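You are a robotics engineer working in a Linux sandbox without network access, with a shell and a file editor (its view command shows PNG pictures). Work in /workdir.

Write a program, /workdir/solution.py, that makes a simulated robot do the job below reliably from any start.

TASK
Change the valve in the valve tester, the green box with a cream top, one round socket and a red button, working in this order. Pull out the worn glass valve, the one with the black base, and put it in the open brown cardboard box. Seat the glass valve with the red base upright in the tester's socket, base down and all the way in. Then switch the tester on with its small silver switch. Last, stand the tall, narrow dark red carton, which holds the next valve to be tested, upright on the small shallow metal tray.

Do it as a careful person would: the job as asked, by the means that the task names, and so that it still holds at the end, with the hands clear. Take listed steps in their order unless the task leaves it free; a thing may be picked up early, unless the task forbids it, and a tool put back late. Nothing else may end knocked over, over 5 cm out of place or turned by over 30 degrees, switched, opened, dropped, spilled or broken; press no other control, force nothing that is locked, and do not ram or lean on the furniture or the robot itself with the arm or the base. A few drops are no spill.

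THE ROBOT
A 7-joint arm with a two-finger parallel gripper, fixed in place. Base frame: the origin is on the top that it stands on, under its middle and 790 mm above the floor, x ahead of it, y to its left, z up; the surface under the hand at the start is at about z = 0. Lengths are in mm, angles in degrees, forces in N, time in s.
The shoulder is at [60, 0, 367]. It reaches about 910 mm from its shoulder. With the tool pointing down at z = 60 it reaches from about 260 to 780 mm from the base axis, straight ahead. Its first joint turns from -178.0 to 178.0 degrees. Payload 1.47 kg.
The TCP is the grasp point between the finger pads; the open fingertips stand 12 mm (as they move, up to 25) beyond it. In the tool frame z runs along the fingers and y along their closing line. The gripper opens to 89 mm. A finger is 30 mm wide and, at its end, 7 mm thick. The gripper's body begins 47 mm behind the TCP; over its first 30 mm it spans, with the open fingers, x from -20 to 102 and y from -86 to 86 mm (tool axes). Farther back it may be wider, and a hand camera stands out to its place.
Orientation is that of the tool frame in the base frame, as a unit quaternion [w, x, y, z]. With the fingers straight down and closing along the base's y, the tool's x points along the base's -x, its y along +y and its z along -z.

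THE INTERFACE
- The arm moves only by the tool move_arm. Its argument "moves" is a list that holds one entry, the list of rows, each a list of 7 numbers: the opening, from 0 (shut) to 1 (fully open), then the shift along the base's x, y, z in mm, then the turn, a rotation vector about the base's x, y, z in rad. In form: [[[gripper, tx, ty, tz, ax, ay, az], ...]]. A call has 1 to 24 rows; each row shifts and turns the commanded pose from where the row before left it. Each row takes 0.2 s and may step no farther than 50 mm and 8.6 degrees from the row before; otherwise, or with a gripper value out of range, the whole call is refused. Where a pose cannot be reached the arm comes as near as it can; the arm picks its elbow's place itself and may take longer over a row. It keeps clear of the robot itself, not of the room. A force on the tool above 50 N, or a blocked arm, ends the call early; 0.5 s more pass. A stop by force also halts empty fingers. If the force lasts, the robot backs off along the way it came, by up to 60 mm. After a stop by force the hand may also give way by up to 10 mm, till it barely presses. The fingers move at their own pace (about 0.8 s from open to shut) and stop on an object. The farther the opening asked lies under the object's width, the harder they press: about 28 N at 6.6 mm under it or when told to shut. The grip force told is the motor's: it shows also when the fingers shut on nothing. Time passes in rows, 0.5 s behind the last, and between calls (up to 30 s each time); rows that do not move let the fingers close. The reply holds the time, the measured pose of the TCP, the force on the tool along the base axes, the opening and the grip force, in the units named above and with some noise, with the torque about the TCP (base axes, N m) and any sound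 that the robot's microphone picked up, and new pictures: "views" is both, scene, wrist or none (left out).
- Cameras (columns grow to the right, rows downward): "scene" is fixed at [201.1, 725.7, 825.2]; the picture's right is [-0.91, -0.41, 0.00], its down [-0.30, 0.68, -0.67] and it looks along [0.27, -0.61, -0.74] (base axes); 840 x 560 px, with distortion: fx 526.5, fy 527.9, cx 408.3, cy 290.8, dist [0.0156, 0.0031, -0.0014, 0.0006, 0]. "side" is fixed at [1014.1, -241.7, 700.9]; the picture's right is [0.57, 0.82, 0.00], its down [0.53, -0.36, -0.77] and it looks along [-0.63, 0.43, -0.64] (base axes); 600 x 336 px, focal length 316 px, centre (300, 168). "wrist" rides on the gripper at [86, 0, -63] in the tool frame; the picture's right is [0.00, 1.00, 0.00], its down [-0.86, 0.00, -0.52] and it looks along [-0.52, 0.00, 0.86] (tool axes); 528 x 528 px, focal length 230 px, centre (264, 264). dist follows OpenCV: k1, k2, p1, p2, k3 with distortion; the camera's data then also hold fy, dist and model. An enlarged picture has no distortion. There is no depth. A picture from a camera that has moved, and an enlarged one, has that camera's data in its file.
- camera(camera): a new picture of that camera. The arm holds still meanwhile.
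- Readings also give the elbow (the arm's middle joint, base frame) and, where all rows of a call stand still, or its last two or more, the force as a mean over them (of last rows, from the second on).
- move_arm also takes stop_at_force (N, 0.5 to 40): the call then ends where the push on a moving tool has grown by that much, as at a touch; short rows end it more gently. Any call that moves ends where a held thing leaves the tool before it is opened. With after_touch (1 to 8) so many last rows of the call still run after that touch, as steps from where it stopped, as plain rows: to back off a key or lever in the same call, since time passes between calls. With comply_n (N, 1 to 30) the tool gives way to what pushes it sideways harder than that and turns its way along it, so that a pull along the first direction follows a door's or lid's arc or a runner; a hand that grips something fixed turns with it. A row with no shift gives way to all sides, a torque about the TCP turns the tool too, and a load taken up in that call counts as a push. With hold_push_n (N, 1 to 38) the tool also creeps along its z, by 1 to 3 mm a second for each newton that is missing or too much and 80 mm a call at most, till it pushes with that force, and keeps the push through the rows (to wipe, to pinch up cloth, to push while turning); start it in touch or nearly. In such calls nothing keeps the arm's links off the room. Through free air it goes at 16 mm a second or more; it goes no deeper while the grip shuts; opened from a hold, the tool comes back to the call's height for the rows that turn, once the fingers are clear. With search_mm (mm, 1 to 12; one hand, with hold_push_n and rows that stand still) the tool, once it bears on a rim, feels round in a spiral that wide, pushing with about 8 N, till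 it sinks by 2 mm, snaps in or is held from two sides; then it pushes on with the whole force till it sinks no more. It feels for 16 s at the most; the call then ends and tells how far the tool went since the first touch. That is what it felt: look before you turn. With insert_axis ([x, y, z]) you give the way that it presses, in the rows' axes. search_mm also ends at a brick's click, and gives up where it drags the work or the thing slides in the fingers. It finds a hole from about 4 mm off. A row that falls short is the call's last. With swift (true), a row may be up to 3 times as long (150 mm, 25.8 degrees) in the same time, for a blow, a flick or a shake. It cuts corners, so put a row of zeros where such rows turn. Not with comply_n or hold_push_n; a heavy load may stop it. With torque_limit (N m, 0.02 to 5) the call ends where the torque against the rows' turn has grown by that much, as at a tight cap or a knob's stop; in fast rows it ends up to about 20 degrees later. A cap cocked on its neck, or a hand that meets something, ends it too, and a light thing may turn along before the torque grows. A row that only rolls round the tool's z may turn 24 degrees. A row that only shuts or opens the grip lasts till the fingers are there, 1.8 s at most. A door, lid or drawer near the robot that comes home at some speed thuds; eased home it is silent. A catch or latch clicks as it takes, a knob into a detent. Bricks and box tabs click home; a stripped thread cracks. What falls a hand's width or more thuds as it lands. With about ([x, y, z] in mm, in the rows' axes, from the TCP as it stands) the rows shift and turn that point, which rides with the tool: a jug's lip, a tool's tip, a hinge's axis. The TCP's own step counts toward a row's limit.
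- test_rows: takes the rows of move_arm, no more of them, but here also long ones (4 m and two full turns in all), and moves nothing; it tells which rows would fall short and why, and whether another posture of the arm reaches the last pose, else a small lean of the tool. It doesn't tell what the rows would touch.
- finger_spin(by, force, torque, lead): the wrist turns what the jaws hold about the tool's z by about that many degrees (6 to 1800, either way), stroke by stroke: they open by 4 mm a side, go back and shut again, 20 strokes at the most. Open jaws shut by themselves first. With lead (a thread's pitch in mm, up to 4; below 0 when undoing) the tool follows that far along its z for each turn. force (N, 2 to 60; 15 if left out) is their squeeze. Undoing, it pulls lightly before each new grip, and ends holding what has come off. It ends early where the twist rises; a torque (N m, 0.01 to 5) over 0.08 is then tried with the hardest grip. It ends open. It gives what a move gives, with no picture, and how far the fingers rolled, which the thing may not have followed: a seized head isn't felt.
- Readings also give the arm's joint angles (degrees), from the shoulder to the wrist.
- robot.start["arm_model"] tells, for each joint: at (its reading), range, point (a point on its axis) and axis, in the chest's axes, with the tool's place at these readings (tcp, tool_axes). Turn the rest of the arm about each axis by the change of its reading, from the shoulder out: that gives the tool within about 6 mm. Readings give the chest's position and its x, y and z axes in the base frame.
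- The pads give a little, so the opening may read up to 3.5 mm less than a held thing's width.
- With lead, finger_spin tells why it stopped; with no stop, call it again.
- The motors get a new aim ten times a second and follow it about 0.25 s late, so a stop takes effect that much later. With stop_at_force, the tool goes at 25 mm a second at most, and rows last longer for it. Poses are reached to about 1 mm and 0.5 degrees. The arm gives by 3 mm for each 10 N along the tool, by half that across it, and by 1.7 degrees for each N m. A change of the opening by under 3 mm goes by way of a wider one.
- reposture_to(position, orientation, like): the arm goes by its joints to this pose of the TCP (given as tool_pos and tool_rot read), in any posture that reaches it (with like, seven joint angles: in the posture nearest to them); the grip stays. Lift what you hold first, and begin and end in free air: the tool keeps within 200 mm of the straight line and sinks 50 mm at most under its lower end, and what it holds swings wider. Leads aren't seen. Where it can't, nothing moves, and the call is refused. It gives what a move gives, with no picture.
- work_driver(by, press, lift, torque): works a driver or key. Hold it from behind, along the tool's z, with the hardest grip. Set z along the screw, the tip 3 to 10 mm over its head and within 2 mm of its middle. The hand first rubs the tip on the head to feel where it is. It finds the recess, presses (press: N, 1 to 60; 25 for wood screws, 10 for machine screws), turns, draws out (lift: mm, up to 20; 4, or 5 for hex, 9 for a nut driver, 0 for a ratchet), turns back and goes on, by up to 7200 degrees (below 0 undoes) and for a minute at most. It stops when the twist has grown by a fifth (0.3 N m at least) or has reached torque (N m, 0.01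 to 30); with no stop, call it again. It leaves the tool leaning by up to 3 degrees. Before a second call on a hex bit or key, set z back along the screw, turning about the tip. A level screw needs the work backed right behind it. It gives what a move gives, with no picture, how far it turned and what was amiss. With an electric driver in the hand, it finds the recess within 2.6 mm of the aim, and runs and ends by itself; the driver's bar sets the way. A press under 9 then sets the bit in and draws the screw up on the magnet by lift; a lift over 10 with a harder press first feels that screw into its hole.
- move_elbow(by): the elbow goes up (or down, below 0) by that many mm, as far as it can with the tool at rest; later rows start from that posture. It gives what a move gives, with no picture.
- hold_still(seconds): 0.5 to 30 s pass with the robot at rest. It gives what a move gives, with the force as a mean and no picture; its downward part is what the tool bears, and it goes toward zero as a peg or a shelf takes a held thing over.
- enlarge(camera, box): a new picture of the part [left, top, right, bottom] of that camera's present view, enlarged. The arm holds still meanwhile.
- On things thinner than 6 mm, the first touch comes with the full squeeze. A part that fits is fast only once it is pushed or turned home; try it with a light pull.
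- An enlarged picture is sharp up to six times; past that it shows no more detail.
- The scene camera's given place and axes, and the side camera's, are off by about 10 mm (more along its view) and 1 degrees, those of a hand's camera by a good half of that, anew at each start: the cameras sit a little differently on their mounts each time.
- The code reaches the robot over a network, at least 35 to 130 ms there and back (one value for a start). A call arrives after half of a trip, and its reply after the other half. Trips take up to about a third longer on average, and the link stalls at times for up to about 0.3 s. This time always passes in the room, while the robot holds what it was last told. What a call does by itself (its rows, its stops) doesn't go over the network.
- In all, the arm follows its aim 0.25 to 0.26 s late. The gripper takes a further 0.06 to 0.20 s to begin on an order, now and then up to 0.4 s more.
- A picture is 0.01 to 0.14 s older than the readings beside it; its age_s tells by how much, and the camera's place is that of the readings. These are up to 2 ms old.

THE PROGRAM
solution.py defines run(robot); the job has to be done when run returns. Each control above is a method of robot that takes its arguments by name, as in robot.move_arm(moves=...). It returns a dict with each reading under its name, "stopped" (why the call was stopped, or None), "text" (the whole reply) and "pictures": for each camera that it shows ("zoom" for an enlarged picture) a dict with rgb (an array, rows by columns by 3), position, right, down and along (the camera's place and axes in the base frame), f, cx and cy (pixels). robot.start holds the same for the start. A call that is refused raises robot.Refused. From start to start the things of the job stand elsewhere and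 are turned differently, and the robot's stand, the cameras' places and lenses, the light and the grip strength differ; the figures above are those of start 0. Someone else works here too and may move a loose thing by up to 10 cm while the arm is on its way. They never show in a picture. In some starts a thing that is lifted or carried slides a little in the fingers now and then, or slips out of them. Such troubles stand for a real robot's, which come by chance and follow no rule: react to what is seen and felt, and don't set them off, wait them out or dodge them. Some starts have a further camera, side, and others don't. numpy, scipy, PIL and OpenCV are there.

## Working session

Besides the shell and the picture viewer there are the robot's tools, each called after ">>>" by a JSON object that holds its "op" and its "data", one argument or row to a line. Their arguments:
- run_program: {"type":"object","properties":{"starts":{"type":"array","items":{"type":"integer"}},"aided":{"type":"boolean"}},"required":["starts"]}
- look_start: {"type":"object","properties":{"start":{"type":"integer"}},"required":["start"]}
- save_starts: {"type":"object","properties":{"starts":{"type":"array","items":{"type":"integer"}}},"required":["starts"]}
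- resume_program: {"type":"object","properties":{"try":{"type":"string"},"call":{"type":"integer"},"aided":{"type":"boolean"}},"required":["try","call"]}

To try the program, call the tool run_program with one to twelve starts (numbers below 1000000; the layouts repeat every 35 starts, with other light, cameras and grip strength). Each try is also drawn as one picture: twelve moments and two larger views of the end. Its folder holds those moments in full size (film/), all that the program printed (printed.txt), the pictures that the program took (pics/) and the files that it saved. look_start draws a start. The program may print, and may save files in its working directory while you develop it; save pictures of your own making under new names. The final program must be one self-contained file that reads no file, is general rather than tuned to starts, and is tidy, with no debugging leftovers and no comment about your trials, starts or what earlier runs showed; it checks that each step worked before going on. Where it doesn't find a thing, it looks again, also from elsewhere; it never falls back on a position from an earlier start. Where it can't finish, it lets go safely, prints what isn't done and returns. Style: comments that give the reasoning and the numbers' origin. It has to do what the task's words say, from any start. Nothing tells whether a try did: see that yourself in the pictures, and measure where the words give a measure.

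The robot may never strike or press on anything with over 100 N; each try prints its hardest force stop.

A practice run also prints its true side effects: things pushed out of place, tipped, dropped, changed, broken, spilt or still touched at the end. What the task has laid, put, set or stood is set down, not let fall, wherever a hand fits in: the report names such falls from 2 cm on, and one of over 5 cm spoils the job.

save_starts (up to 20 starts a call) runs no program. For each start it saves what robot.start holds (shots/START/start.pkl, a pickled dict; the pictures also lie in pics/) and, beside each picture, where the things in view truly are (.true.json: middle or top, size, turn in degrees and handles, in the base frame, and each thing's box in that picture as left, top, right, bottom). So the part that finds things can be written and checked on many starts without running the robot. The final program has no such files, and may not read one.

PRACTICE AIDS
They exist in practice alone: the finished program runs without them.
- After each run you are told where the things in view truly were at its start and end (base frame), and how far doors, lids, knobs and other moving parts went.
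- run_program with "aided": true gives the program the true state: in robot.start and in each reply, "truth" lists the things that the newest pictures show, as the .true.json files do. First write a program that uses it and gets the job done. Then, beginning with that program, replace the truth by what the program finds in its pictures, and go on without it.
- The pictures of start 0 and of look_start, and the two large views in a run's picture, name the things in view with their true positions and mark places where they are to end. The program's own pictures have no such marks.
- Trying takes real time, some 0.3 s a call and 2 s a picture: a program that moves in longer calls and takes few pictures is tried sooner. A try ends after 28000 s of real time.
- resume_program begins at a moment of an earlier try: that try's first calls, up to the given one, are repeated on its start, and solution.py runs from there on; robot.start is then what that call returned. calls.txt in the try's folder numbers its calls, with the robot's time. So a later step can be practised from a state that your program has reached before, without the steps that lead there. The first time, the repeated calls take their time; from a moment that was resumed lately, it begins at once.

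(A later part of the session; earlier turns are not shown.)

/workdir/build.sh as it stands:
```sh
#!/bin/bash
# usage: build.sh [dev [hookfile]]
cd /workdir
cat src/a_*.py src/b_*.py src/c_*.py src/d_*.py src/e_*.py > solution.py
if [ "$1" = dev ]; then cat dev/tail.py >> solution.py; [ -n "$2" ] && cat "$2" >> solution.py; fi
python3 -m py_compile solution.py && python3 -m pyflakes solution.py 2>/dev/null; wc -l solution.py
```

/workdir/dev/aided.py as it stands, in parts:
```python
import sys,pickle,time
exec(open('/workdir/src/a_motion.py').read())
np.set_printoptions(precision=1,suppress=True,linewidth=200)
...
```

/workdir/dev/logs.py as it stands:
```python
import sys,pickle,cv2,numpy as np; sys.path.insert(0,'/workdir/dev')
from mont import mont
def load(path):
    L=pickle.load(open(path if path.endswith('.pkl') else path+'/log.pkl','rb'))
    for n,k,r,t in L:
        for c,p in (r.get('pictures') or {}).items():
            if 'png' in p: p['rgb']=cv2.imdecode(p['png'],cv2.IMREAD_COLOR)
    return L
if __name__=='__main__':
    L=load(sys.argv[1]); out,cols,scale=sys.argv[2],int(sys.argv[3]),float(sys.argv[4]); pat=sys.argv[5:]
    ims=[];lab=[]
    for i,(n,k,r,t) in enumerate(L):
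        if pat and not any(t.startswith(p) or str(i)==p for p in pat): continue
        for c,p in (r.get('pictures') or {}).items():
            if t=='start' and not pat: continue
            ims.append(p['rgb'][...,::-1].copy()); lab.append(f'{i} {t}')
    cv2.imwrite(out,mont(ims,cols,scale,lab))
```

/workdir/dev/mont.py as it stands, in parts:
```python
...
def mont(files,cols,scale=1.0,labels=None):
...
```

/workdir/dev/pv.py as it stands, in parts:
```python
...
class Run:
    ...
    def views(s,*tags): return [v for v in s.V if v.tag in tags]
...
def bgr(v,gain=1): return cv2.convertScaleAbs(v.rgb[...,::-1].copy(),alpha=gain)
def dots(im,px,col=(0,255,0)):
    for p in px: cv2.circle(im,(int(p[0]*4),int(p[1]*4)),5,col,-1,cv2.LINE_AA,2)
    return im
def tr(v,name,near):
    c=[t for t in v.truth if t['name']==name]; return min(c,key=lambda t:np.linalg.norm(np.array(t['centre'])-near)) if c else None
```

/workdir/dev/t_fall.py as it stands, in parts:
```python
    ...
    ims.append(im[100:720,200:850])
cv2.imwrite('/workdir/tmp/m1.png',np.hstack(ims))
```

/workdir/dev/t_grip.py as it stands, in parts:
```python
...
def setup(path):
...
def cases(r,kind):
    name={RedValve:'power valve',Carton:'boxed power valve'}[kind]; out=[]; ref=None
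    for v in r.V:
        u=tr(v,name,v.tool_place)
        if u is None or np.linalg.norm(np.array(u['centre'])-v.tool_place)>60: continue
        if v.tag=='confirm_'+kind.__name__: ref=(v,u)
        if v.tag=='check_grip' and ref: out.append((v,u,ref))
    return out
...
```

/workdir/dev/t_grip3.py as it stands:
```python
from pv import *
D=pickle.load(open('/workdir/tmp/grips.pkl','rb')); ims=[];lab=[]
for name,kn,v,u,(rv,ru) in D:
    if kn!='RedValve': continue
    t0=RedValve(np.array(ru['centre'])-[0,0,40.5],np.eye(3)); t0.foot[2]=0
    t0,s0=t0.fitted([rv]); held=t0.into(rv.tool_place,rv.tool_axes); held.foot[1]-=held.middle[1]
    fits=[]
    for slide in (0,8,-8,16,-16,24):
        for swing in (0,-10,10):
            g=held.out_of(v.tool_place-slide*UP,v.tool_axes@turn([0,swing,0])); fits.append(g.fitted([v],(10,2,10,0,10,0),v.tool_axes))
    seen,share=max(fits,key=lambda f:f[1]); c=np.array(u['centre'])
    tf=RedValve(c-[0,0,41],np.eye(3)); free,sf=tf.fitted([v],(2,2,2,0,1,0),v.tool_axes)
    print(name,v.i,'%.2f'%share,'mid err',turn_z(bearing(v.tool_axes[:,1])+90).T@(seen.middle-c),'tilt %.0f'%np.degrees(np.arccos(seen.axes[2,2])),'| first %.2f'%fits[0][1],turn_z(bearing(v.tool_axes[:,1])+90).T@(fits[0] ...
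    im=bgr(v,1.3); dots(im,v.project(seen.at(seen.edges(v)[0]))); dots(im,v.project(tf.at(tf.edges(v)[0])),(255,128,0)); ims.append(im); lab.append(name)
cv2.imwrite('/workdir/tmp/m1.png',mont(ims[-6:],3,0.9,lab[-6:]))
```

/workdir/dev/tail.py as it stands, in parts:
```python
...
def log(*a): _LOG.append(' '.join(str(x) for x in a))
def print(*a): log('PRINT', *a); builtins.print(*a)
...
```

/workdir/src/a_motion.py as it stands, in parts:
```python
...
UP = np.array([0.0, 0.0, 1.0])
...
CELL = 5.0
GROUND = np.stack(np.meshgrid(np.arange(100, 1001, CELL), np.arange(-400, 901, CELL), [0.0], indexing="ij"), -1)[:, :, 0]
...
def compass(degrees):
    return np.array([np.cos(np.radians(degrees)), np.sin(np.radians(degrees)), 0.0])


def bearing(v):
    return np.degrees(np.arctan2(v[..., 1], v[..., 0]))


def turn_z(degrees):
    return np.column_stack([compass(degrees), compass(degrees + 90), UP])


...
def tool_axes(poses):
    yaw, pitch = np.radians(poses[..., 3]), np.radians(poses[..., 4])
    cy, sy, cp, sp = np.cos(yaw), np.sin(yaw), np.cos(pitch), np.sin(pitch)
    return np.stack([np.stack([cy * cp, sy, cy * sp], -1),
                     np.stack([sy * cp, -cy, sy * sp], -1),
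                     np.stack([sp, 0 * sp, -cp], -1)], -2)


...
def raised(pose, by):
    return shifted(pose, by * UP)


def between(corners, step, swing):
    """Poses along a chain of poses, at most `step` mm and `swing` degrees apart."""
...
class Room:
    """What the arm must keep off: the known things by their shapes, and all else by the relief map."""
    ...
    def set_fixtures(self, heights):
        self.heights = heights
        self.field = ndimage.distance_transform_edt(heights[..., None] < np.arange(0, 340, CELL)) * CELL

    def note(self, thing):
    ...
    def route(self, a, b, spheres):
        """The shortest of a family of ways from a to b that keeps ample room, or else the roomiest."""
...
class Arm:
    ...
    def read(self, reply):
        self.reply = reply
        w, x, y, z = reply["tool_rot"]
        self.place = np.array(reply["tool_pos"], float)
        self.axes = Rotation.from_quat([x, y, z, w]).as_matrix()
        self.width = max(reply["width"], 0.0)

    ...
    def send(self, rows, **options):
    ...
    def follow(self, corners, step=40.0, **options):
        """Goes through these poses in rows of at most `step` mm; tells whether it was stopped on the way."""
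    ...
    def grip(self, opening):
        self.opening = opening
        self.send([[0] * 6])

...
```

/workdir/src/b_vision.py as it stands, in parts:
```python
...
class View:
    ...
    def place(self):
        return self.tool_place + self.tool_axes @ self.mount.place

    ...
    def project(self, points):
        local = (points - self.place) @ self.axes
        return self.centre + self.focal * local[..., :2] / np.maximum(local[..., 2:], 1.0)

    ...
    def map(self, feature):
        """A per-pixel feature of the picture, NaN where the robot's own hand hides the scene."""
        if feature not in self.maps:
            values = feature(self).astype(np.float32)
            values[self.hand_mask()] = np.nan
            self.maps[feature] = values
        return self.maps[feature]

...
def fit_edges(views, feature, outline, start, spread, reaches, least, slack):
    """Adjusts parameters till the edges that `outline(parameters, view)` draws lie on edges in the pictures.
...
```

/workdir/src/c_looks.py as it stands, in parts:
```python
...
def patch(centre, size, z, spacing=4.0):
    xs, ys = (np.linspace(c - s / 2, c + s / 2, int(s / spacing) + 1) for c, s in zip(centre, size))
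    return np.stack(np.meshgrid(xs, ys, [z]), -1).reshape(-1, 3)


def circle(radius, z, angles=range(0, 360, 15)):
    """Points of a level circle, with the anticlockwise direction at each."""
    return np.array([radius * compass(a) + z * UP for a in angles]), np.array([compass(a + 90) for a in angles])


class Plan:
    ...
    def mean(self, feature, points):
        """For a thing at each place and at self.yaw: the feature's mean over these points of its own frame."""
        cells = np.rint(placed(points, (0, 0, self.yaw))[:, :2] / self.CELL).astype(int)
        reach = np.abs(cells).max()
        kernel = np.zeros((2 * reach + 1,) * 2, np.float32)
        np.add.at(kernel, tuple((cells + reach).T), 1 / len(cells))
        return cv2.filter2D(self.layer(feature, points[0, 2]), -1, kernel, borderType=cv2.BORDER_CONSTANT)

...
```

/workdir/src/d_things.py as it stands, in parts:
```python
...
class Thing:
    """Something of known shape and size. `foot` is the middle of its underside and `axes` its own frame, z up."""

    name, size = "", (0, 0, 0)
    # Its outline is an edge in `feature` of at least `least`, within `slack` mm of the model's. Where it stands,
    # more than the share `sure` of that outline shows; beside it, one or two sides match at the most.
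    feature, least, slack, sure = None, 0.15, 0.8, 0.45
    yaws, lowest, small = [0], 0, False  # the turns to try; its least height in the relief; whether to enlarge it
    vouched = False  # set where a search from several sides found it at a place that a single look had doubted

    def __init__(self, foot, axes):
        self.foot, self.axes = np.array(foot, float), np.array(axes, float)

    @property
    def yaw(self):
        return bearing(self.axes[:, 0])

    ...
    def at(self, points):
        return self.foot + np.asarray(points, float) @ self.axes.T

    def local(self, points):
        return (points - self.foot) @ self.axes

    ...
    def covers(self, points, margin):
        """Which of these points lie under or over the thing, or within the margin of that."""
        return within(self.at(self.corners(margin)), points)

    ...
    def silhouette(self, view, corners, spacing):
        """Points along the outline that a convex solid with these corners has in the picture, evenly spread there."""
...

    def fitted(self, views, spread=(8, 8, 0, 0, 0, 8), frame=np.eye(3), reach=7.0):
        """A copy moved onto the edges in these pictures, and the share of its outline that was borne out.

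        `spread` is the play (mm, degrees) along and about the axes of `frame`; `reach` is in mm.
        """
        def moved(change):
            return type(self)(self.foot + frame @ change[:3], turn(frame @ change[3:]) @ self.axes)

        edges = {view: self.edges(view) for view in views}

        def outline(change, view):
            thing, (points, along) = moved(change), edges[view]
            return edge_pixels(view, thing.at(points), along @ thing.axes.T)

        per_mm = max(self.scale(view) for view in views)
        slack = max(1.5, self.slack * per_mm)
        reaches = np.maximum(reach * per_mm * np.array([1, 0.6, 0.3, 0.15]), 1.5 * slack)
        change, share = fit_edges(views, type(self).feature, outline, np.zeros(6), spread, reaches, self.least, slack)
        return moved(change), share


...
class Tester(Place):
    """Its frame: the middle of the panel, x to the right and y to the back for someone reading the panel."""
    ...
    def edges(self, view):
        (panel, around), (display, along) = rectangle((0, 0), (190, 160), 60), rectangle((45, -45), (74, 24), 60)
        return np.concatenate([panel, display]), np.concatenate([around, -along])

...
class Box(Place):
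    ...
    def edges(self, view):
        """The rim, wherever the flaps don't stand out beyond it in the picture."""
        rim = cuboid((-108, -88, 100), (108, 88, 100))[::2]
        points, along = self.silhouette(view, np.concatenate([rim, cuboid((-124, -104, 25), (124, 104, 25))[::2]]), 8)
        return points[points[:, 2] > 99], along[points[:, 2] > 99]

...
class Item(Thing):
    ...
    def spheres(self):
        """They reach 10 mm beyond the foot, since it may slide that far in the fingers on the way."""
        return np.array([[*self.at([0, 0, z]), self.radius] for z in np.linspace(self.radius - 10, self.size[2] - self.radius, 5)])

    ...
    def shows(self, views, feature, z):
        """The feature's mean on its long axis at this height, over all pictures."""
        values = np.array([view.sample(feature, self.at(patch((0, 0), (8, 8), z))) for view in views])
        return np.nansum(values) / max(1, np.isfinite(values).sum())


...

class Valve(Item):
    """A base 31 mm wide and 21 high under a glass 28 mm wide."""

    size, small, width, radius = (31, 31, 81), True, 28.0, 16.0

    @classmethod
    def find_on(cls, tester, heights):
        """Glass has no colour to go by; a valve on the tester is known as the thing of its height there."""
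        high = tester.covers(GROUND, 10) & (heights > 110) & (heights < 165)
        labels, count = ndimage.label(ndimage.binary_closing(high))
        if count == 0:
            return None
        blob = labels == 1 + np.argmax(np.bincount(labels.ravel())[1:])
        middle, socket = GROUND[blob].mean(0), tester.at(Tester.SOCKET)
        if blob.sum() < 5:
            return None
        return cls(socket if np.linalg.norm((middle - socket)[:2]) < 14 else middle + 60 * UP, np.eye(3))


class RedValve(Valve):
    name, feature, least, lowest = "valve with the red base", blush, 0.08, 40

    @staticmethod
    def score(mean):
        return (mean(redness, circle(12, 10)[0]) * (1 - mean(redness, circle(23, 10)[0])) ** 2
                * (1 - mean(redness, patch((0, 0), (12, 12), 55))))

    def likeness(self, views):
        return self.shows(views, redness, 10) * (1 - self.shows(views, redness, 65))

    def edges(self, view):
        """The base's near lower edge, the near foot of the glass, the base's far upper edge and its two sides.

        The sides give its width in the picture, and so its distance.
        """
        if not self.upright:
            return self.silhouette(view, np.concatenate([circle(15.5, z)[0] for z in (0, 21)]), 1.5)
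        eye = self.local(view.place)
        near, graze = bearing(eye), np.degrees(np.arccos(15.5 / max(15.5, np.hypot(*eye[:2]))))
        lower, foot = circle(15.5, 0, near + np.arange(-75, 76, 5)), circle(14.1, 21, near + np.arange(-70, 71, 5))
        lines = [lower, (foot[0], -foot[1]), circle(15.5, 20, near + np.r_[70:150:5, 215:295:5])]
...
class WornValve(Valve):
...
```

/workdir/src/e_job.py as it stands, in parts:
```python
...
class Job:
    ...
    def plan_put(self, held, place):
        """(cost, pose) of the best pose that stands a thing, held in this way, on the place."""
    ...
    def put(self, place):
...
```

```bash
cd /workdir/dev; cat > t_worn1.py <<'E'
from t_grip import *
ims=[];lab=[];D=[]
for p in ['../runs/012_start%d'%s for s in (52,39,54,74)]:
    r=setup(p)
    for v in r.views('confirm_WornValve'):
        u=tr(v,'power valve',v.tool_place); v.maps.clear(); D.append((r.name,v,u))
pickle.dump(D,open('/workdir/tmp/worn.pkl','wb'))
for n,v,u in D[:1]+D[4:6]+D[-6:]:
    t=WornValve([*u['centre'][:2],60],np.eye(3)); im=bgr(v,1.2); dots(im,v.project(t.at(t.edges(v)[0]))); ims.append(im); lab.append(n)
cv2.imwrite('/workdir/tmp/m1.png',mont(ims,5,0.55,lab))
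E
python3 t_worn1.py
```

```text
(no output)
```

View /workdir/tmp/m1.png

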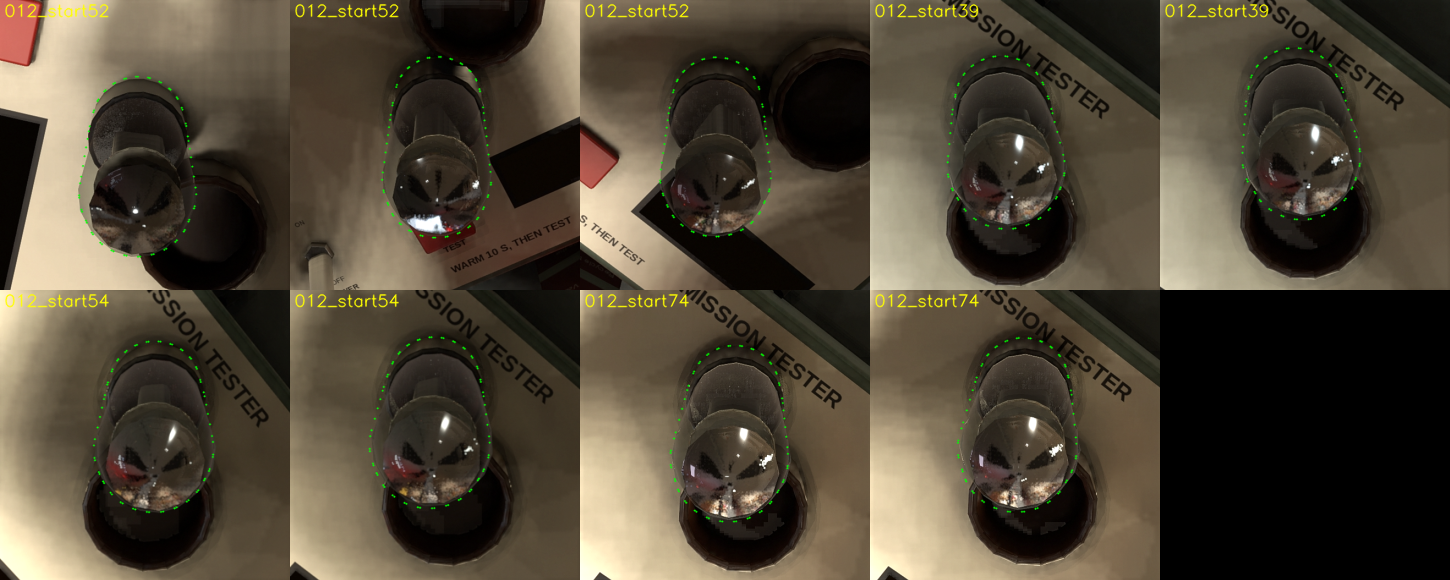

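```bash
cd /workdir; python3 - <<'E'
p='src/b_vision.py'; s=open(p).read()
s=s.replace('''        """A per-pixel feature of the picture, NaN where the robot's own hand hides the scene."""''','''        """A per-pixel feature of the picture, NaN where the robot's own hand hides the scene. The last is kept."""''')
s=s.replace("            self.maps[feature] = values\n","            self.maps = {feature: values}\n")
open(p,'w').write(s)
p='src/a_motion.py'; s=open(p).read()
s=s.replace('''        self.heights = heights
        self.field = ndimage.distance_transform_edt(heights[..., None] < np.arange(0, 340, CELL)) * CELL
''','''        """Tables the distance to the relief, from the distances sideways on each level."""
        levels = np.arange(0, 340, CELL, dtype=np.float32)
        aside = np.array([cv2.distanceTransform(np.uint8(heights < z), cv2.DIST_L2, cv2.DIST_MASK_PRECISE) for z in levels])
        squares = (np.minimum(aside, 200) * CELL) ** 2
        self.field = np.sqrt(np.dstack([(squares + (levels[:, None, None] - z) ** 2).min(0) for z in levels]))
        self.heights = heights
''')
open(p,'w').write(s)
E
cd dev; python3 t_mem.py ../runs/012_start85; python3 - <<'E'
from pv import *
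h=np.load(sorted(glob.glob('/workdir/tmp/H_*.npy'))[0]); r=Room(None); t=time.time(); r.set_fixtures(h); print(time.time()-t)
f=ndimage.distance_transform_edt(h[..., None] < np.arange(0, 340, CELL)) * CELL; print(np.abs(f-r.field).max(), r.field.dtype)
E
cat > t_worn2.py <<'E'
from pv import *
D=pickle.load(open('/workdir/tmp/worn.pkl','rb')); rng=np.random.default_rng(0)
def test(label):
    E=[];S=[];F=[]
    for n,v,u in D:
        c=np.array([*u['centre'][:2],60.])
        for k in range(3):
            t=WornValve(c+4*compass(120*k),np.eye(3)); s,sh=t.fitted([v],(8,8,0,0,0,0)); E.append(turn_z(bearing(v.tool_axes[:,1])+90).T@(s.foot-c)); S.append(sh)
        F.append(WornValve(c+22*compass(rng.uniform(360)),np.eye(3)).fitted([v],(8,8,0,0,0,0))[1])
    E=np.array(E); print(label,'mean',E.mean(0)[:2],'max',np.abs(E).max(0)[:2],'share min %.2f med %.2f false max %.2f'%(min(S),np.median(S),max(F)))
test('old')
for rb,zb,rd,zd in ((15.4,20,12.7,68),(15.4,20,12.5,71),(15.4,20,13,66),(15.4,20,13,70),(15.4,20,0,0),(15.2,20.5,12.2,72)):
    def edges(self,view):
        near=bearing(self.local(view.place)); L=[circle(rb,zb,near+np.arange(-110,111,5))]
        if rd: L.append(circle(rd,zd,near+np.arange(70,291,5)))
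        return tuple(np.concatenate(p) for p in zip(*L))
    WornValve.edges=edges; test((rb,zb,rd,zd))
E
python3 t_worn2.py
```

```text
import 93 MB peak 93 now 1s
load 136 MB peak 126 now 1s
job 175 MB peak 151 now 2s
cal 246 MB peak 216 now 8s
cal 252 MB peak 252 now 24s
recognise 265 MB peak 265 now 46s
recognise 265 MB peak 265 now 56s
recognise 265 MB peak 265 now 58s
recognise 265 MB peak 265 now 59s
recognise 265 MB peak 265 now 60s
end 265 MB peak 265 now 60s
{'Lamp': array([738.9, -13. ,   0. ]), 'Tester': array([735.5, -14. ,   0. ]), 'Box': array([355.8, 364.4,   0. ]), 'Tray': array([690. , 161.1,   0. ]), 'Carton': array([584. , 267.5,   0. ]), 'RedValve': array([616. ,  41.6,   0. ]), 'WornValve': array([731.9, -52.9,  64. ])}
0.37915492057800293
3.004617866508852e-05 float32Traceback (most recent call last):
  File "/workdir/dev/t_worn2.py", line 11, in <module>
    test('old')
    ~~~~^^^^^^^
  File "/workdir/dev/t_worn2.py", line 9, in test
    F.append(WornValve(c+22*compass(rng.uniform(360)),np.eye(3)).fitted([v],(8,8,0,0,0,0))[1])
                                    ~~~~~~~~~~~^^^^^
  File "numpy/random/_generator.pyx", line 1098, in numpy.random._generator.Generator.uniform
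  File "numpy/random/_common.pyx", line 635, in numpy.random._common.cont
  File "numpy/random/_common.pyx", line 433, in numpy.random._common.check_constraint
ValueError: high - low < 0
```

```bash
cd /workdir/dev; sed -i 's/rng.uniform(360)/rng.uniform(0,360)/' t_worn2.py; python3 t_worn2.py
```

```text
old mean [-0.6 -0.6] max [10.3  4. ] share min 0.32 med 0.49 false max 0.71
(15.4, 20, 12.7, 68) mean [ 1.  -0.4] max [8.5 2.2] share min 0.45 med 0.62 false max 0.48
(15.4, 20, 12.5, 71) mean [ 1.4 -0.4] max [9.2 2.1] share min 0.37 med 0.56 false max 0.56
(15.4, 20, 13, 66) mean [ 0.9 -0.4] max [8.1 1.8] share min 0.31 med 0.59 false max 0.39
(15.4, 20, 13, 70) mean [ 1.4 -0.3] max [9.3 2. ] share min 0.41 med 0.57 false max 0.42
(15.4, 20, 0, 0) mean [ 0.3 -0.4] max [8.3 2.8] share min 0.38 med 0.67 false max 0.56
(15.2, 20.5, 12.2, 72) mean [ 1.6 -0.5] max [9.3 2.1] share min 0.35 med 0.59 false max 0.50
```

```bash
cd /workdir/dev; python3 - <<'E'
s=open('t_worn2.py').read()
s=s[:s.index("test('old')")].replace("'max',np.abs(E).max(0)[:2]","'p90',np.percentile(np.abs(E),90,axis=0)[:2],'max',np.abs(E).max(0)[:2]")
s+='''
for low,inner,rd,zd,least,slack in ((0,1,12.7,68,.1,1),(1,1,12.7,68,.1,1),(1,0,12.7,68,.1,1),(1,1,12.4,68,.1,1),(1,1,12.4,66,.1,1),(1,1,12.4,68,.05,.7),(0,1,12.4,68,.05,.7),(1,1,0,68,.1,1)):
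    def edges(self,view):
        near=bearing(self.local(view.place)); L=[circle(15.4,20,near+np.arange(-110,111,5))]
        if low: L.append(circle(15.4,0,near+np.arange(-60,61,5)))
        if inner: c=circle(14,21,near+np.arange(-90,91,5)); L.append((c[0],-c[1]))
        if rd: L.append(circle(rd,zd,near+np.arange(70,291,5)))
        return tuple(np.concatenate(p) for p in zip(*L))
    WornValve.edges=edges; WornValve.least=least; WornValve.slack=slack; test((low,inner,rd,zd,least,slack))
'''
open('t_worn2.py','w').write(s)
E
python3 t_worn2.py
```

```text
(0, 1, 12.7, 68, 0.1, 1) mean [-0.  -0.4] p90 [0.7 0.7] max [7.6 2. ] share min 0.52 med 0.68 false max 0.52
(1, 1, 12.7, 68, 0.1, 1) mean [ 0.2 -0.4] p90 [0.6 0.7] max [6.2 2.6] share min 0.44 med 0.66 false max 0.38
(1, 0, 12.7, 68, 0.1, 1) mean [ 0.9 -0.4] p90 [5.3 1.4] max [8.3 2.3] share min 0.37 med 0.60 false max 0.65
(1, 1, 12.4, 68, 0.1, 1) mean [ 0.1 -0.4] p90 [0.6 0.9] max [6.4 2.2] share min 0.47 med 0.68 false max 0.32
(1, 1, 12.4, 66, 0.1, 1) mean [ 0.  -0.5] p90 [0.6 1. ] max [6.  1.9] share min 0.50 med 0.66 false max 0.36
(1, 1, 12.4, 68, 0.05, 0.7) mean [-0.2 -0.3] p90 [0.5 0.7] max [0.6 0.9] share min 0.61 med 0.67 false max 0.56
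(0, 1, 12.4, 68, 0.05, 0.7) mean [-0.3 -0.4] p90 [0.6 0.7] max [0.7 0.9] share min 0.63 med 0.68 false max 0.40
(1, 1, 0, 68, 0.1, 1) mean [-0.1 -0.3] p90 [0.5 0.7] max [0.7 0.9] share min 0.46 med 0.71 false max 0.50
```

```bash
cd /workdir; python3 - <<'E'
p='src/d_things.py'; s=open(p).read()
a=s.index('class Valve(Item)')
s=s[:a]+'''class Valve(Item):
    """A base 31 mm wide and 21 high under a glass 28 mm wide."""

    size, small, width, radius = (31, 31, 81), True, 28.0, 16.0

    @property
    def play(self):
        """Standing, it looks the same however it is turned."""
        return (8, 8, 0, 0, 0, 0 if self.upright else 8)

    def edges(self, view):
        """Clear glass shows little outline, so these are mainly the base's."""
        if not self.upright:
            return self.silhouette(view, np.concatenate([circle(15.5, z)[0] for z in (0, 21)]), 1.5)
        eye = self.local(view.place)
        # The near foot of the glass is an edge that faces inward.
        points, along = circle(14.1, 21, bearing(eye) + np.arange(-75, 76, 5))
        return tuple(np.concatenate(part) for part in zip((points, -along), *self.lines(eye)))

    @classmethod
    def find_on(cls, tester, heights):
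        """Glass has no colour to go by; a valve on the tester is known as the thing of its height there."""
        high = tester.covers(GROUND, 10) & (heights > 110) & (heights < 165)
        labels, count = ndimage.label(ndimage.binary_closing(high))
        if count == 0:
            return None
        blob = labels == 1 + np.argmax(np.bincount(labels.ravel())[1:])
        middle, socket = GROUND[blob].mean(0), tester.at(Tester.SOCKET)
        if blob.sum() < 5:
            return None
        return cls(socket if np.linalg.norm((middle - socket)[:2]) < 14 else middle + 60 * UP, np.eye(3))


class RedValve(Valve):
    name, feature, least, lowest = "valve with the red base", blush, 0.08, 40

    @staticmethod
    def score(mean):
        return (mean(redness, circle(12, 10)[0]) * (1 - mean(redness, circle(23, 10)[0])) ** 2
                * (1 - mean(redness, patch((0, 0), (12, 12), 55))))

    def likeness(self, views):
        return self.shows(views, redness, 10) * (1 - self.shows(views, redness, 65))

    def lines(self, eye):
        """The base's near lower edge, its far upper edge, and its two sides, whose spacing tells its distance."""
        near, graze = bearing(eye), np.degrees(np.arccos(15.5 / max(15.5, np.hypot(*eye[:2]))))
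        yield circle(15.5, 0, near + np.arange(-75, 76, 5))
        yield circle(15.5, 20, near + np.r_[70:150:5, 215:295:5])
        for side in (-1, 1) if graze > 60 else ():
            points = 15.3 * compass(near + side * graze) + np.arange(1, 20)[:, None] * UP
            yield points, np.tile(side * UP, (len(points), 1))


class WornValve(Valve):
    name, feature, least, slack, sure = "valve with the black base", darkness, 0.05, 0.7, 0.5

    @classmethod
    def find(cls, plan):
        return None

    def likeness(self, views):
        return 0.5 + self.shows(views, darkness, 10) - self.shows(views, darkness, 70)

    def lines(self, eye):
        """The base's side mirrors the panel; what stands out is its upper rim and the silvered dome."""
        yield circle(15.4, 20, bearing(eye) + np.arange(-110, 111, 5))
        yield circle(12.4, 68, bearing(eye) + np.arange(70, 291, 5))
'''
s=s.replace('''    def fitted(self, views, spread=(8, 8, 0, 0, 0, 8), frame=np.eye(3), reach=7.0):''','''    def fitted(self, views, play=None, frame=np.eye(3), reach=7.0):''')
s=s.replace("`spread` is the play (mm, degrees) along and about the axes of `frame`; `reach` is in mm.","`play` (mm, degrees) is along and about the axes of `frame`; `reach` is in mm.")
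s=s.replace("        change, share = fit_edges(views, type(self).feature, outline, np.zeros(6), spread, reaches, self.least, slack)","        change, share = fit_edges(views, type(self).feature, outline, np.zeros(6), play or self.play, reaches,\n                                  self.least, slack)")
s=s.replace('''    vouched = False  #''','''    play = (8, 8, 0, 0, 0, 8)  # how far a fit may shift and turn it; it stays on the surface that it stands on
    vouched = False  #''')
open(p,'w').write(s)
E
cat > dev/hook_drop.py <<'E'
def HOOK(rb):
    so=[t for t in rb.start['truth'] if t['name']=='mailing carton']
    key=int(so[0]['centre'][0]) if so else 0
    plan={430:(WornValve,.55,20),456:(WornValve,.08,20),452:(RedValve,.0,25),390:(RedValve,.5,20),397:(Carton,.0,28),425:(Carton,.3,25),406:(Carton,.0,-28),382:(RedValve,.0,-22)}
    which=plan.get(key); log('HOOK',key,which); put=Job.put; done=[]
    def put2(self,place):
        arm=self.arm
        if which and type(arm.held) is which[0] and not done:
            done.append(1); pose=raised(self.plan_put(arm.held,place)[1],place.hover)
            P=between([arm.pose]+self.room.route(arm.pose,pose,self.spheres()),30,7); P=list(P[:int(which[1]*len(P))])
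            p=(P[-1] if P else arm.pose).copy(); p[4]+=which[2]
            arm.follow(P+[p]); arm.opening=60; h=arm.held; arm.held=None; arm.send([[0]*6]); arm.held=h; arm.grip(0)
        return put(self,place)
    Job.put=put2
E
cd dev; sed -i "s/^test('old')//" t_worn2.py; python3 - <<'E'
s=open('t_worn2.py').read(); exec(s[:s.index('\nfor low')]); test('new')
E
python3 t_grip3.py | cut -c1-70 | tail -4; cd ..; ./build.sh dev dev/hook_drop.py
```

```text
new mean [-0.3 -0.4] p90 [0.7 0.7] max [0.8 1.1] share min 0.61 med 0.69 false max 0.55
011_start13 68 0.90 mid err [-0.4 -0.1 -0.4] tilt 0 | first 0.89 [-0.6
011_start5 71 0.85 mid err [-1.6  0.6 -0.1] tilt 0 | first 0.82 [-1.6 
011_start5 78 0.84 mid err [-1.5  0.3  0.6] tilt 5 | first 0.79 [-1.6 
011_start9 70 0.94 mid err [-0.9 -0.4 -0.4] tilt 0 | first 0.93 [-0.9 
1559 solution.py
```

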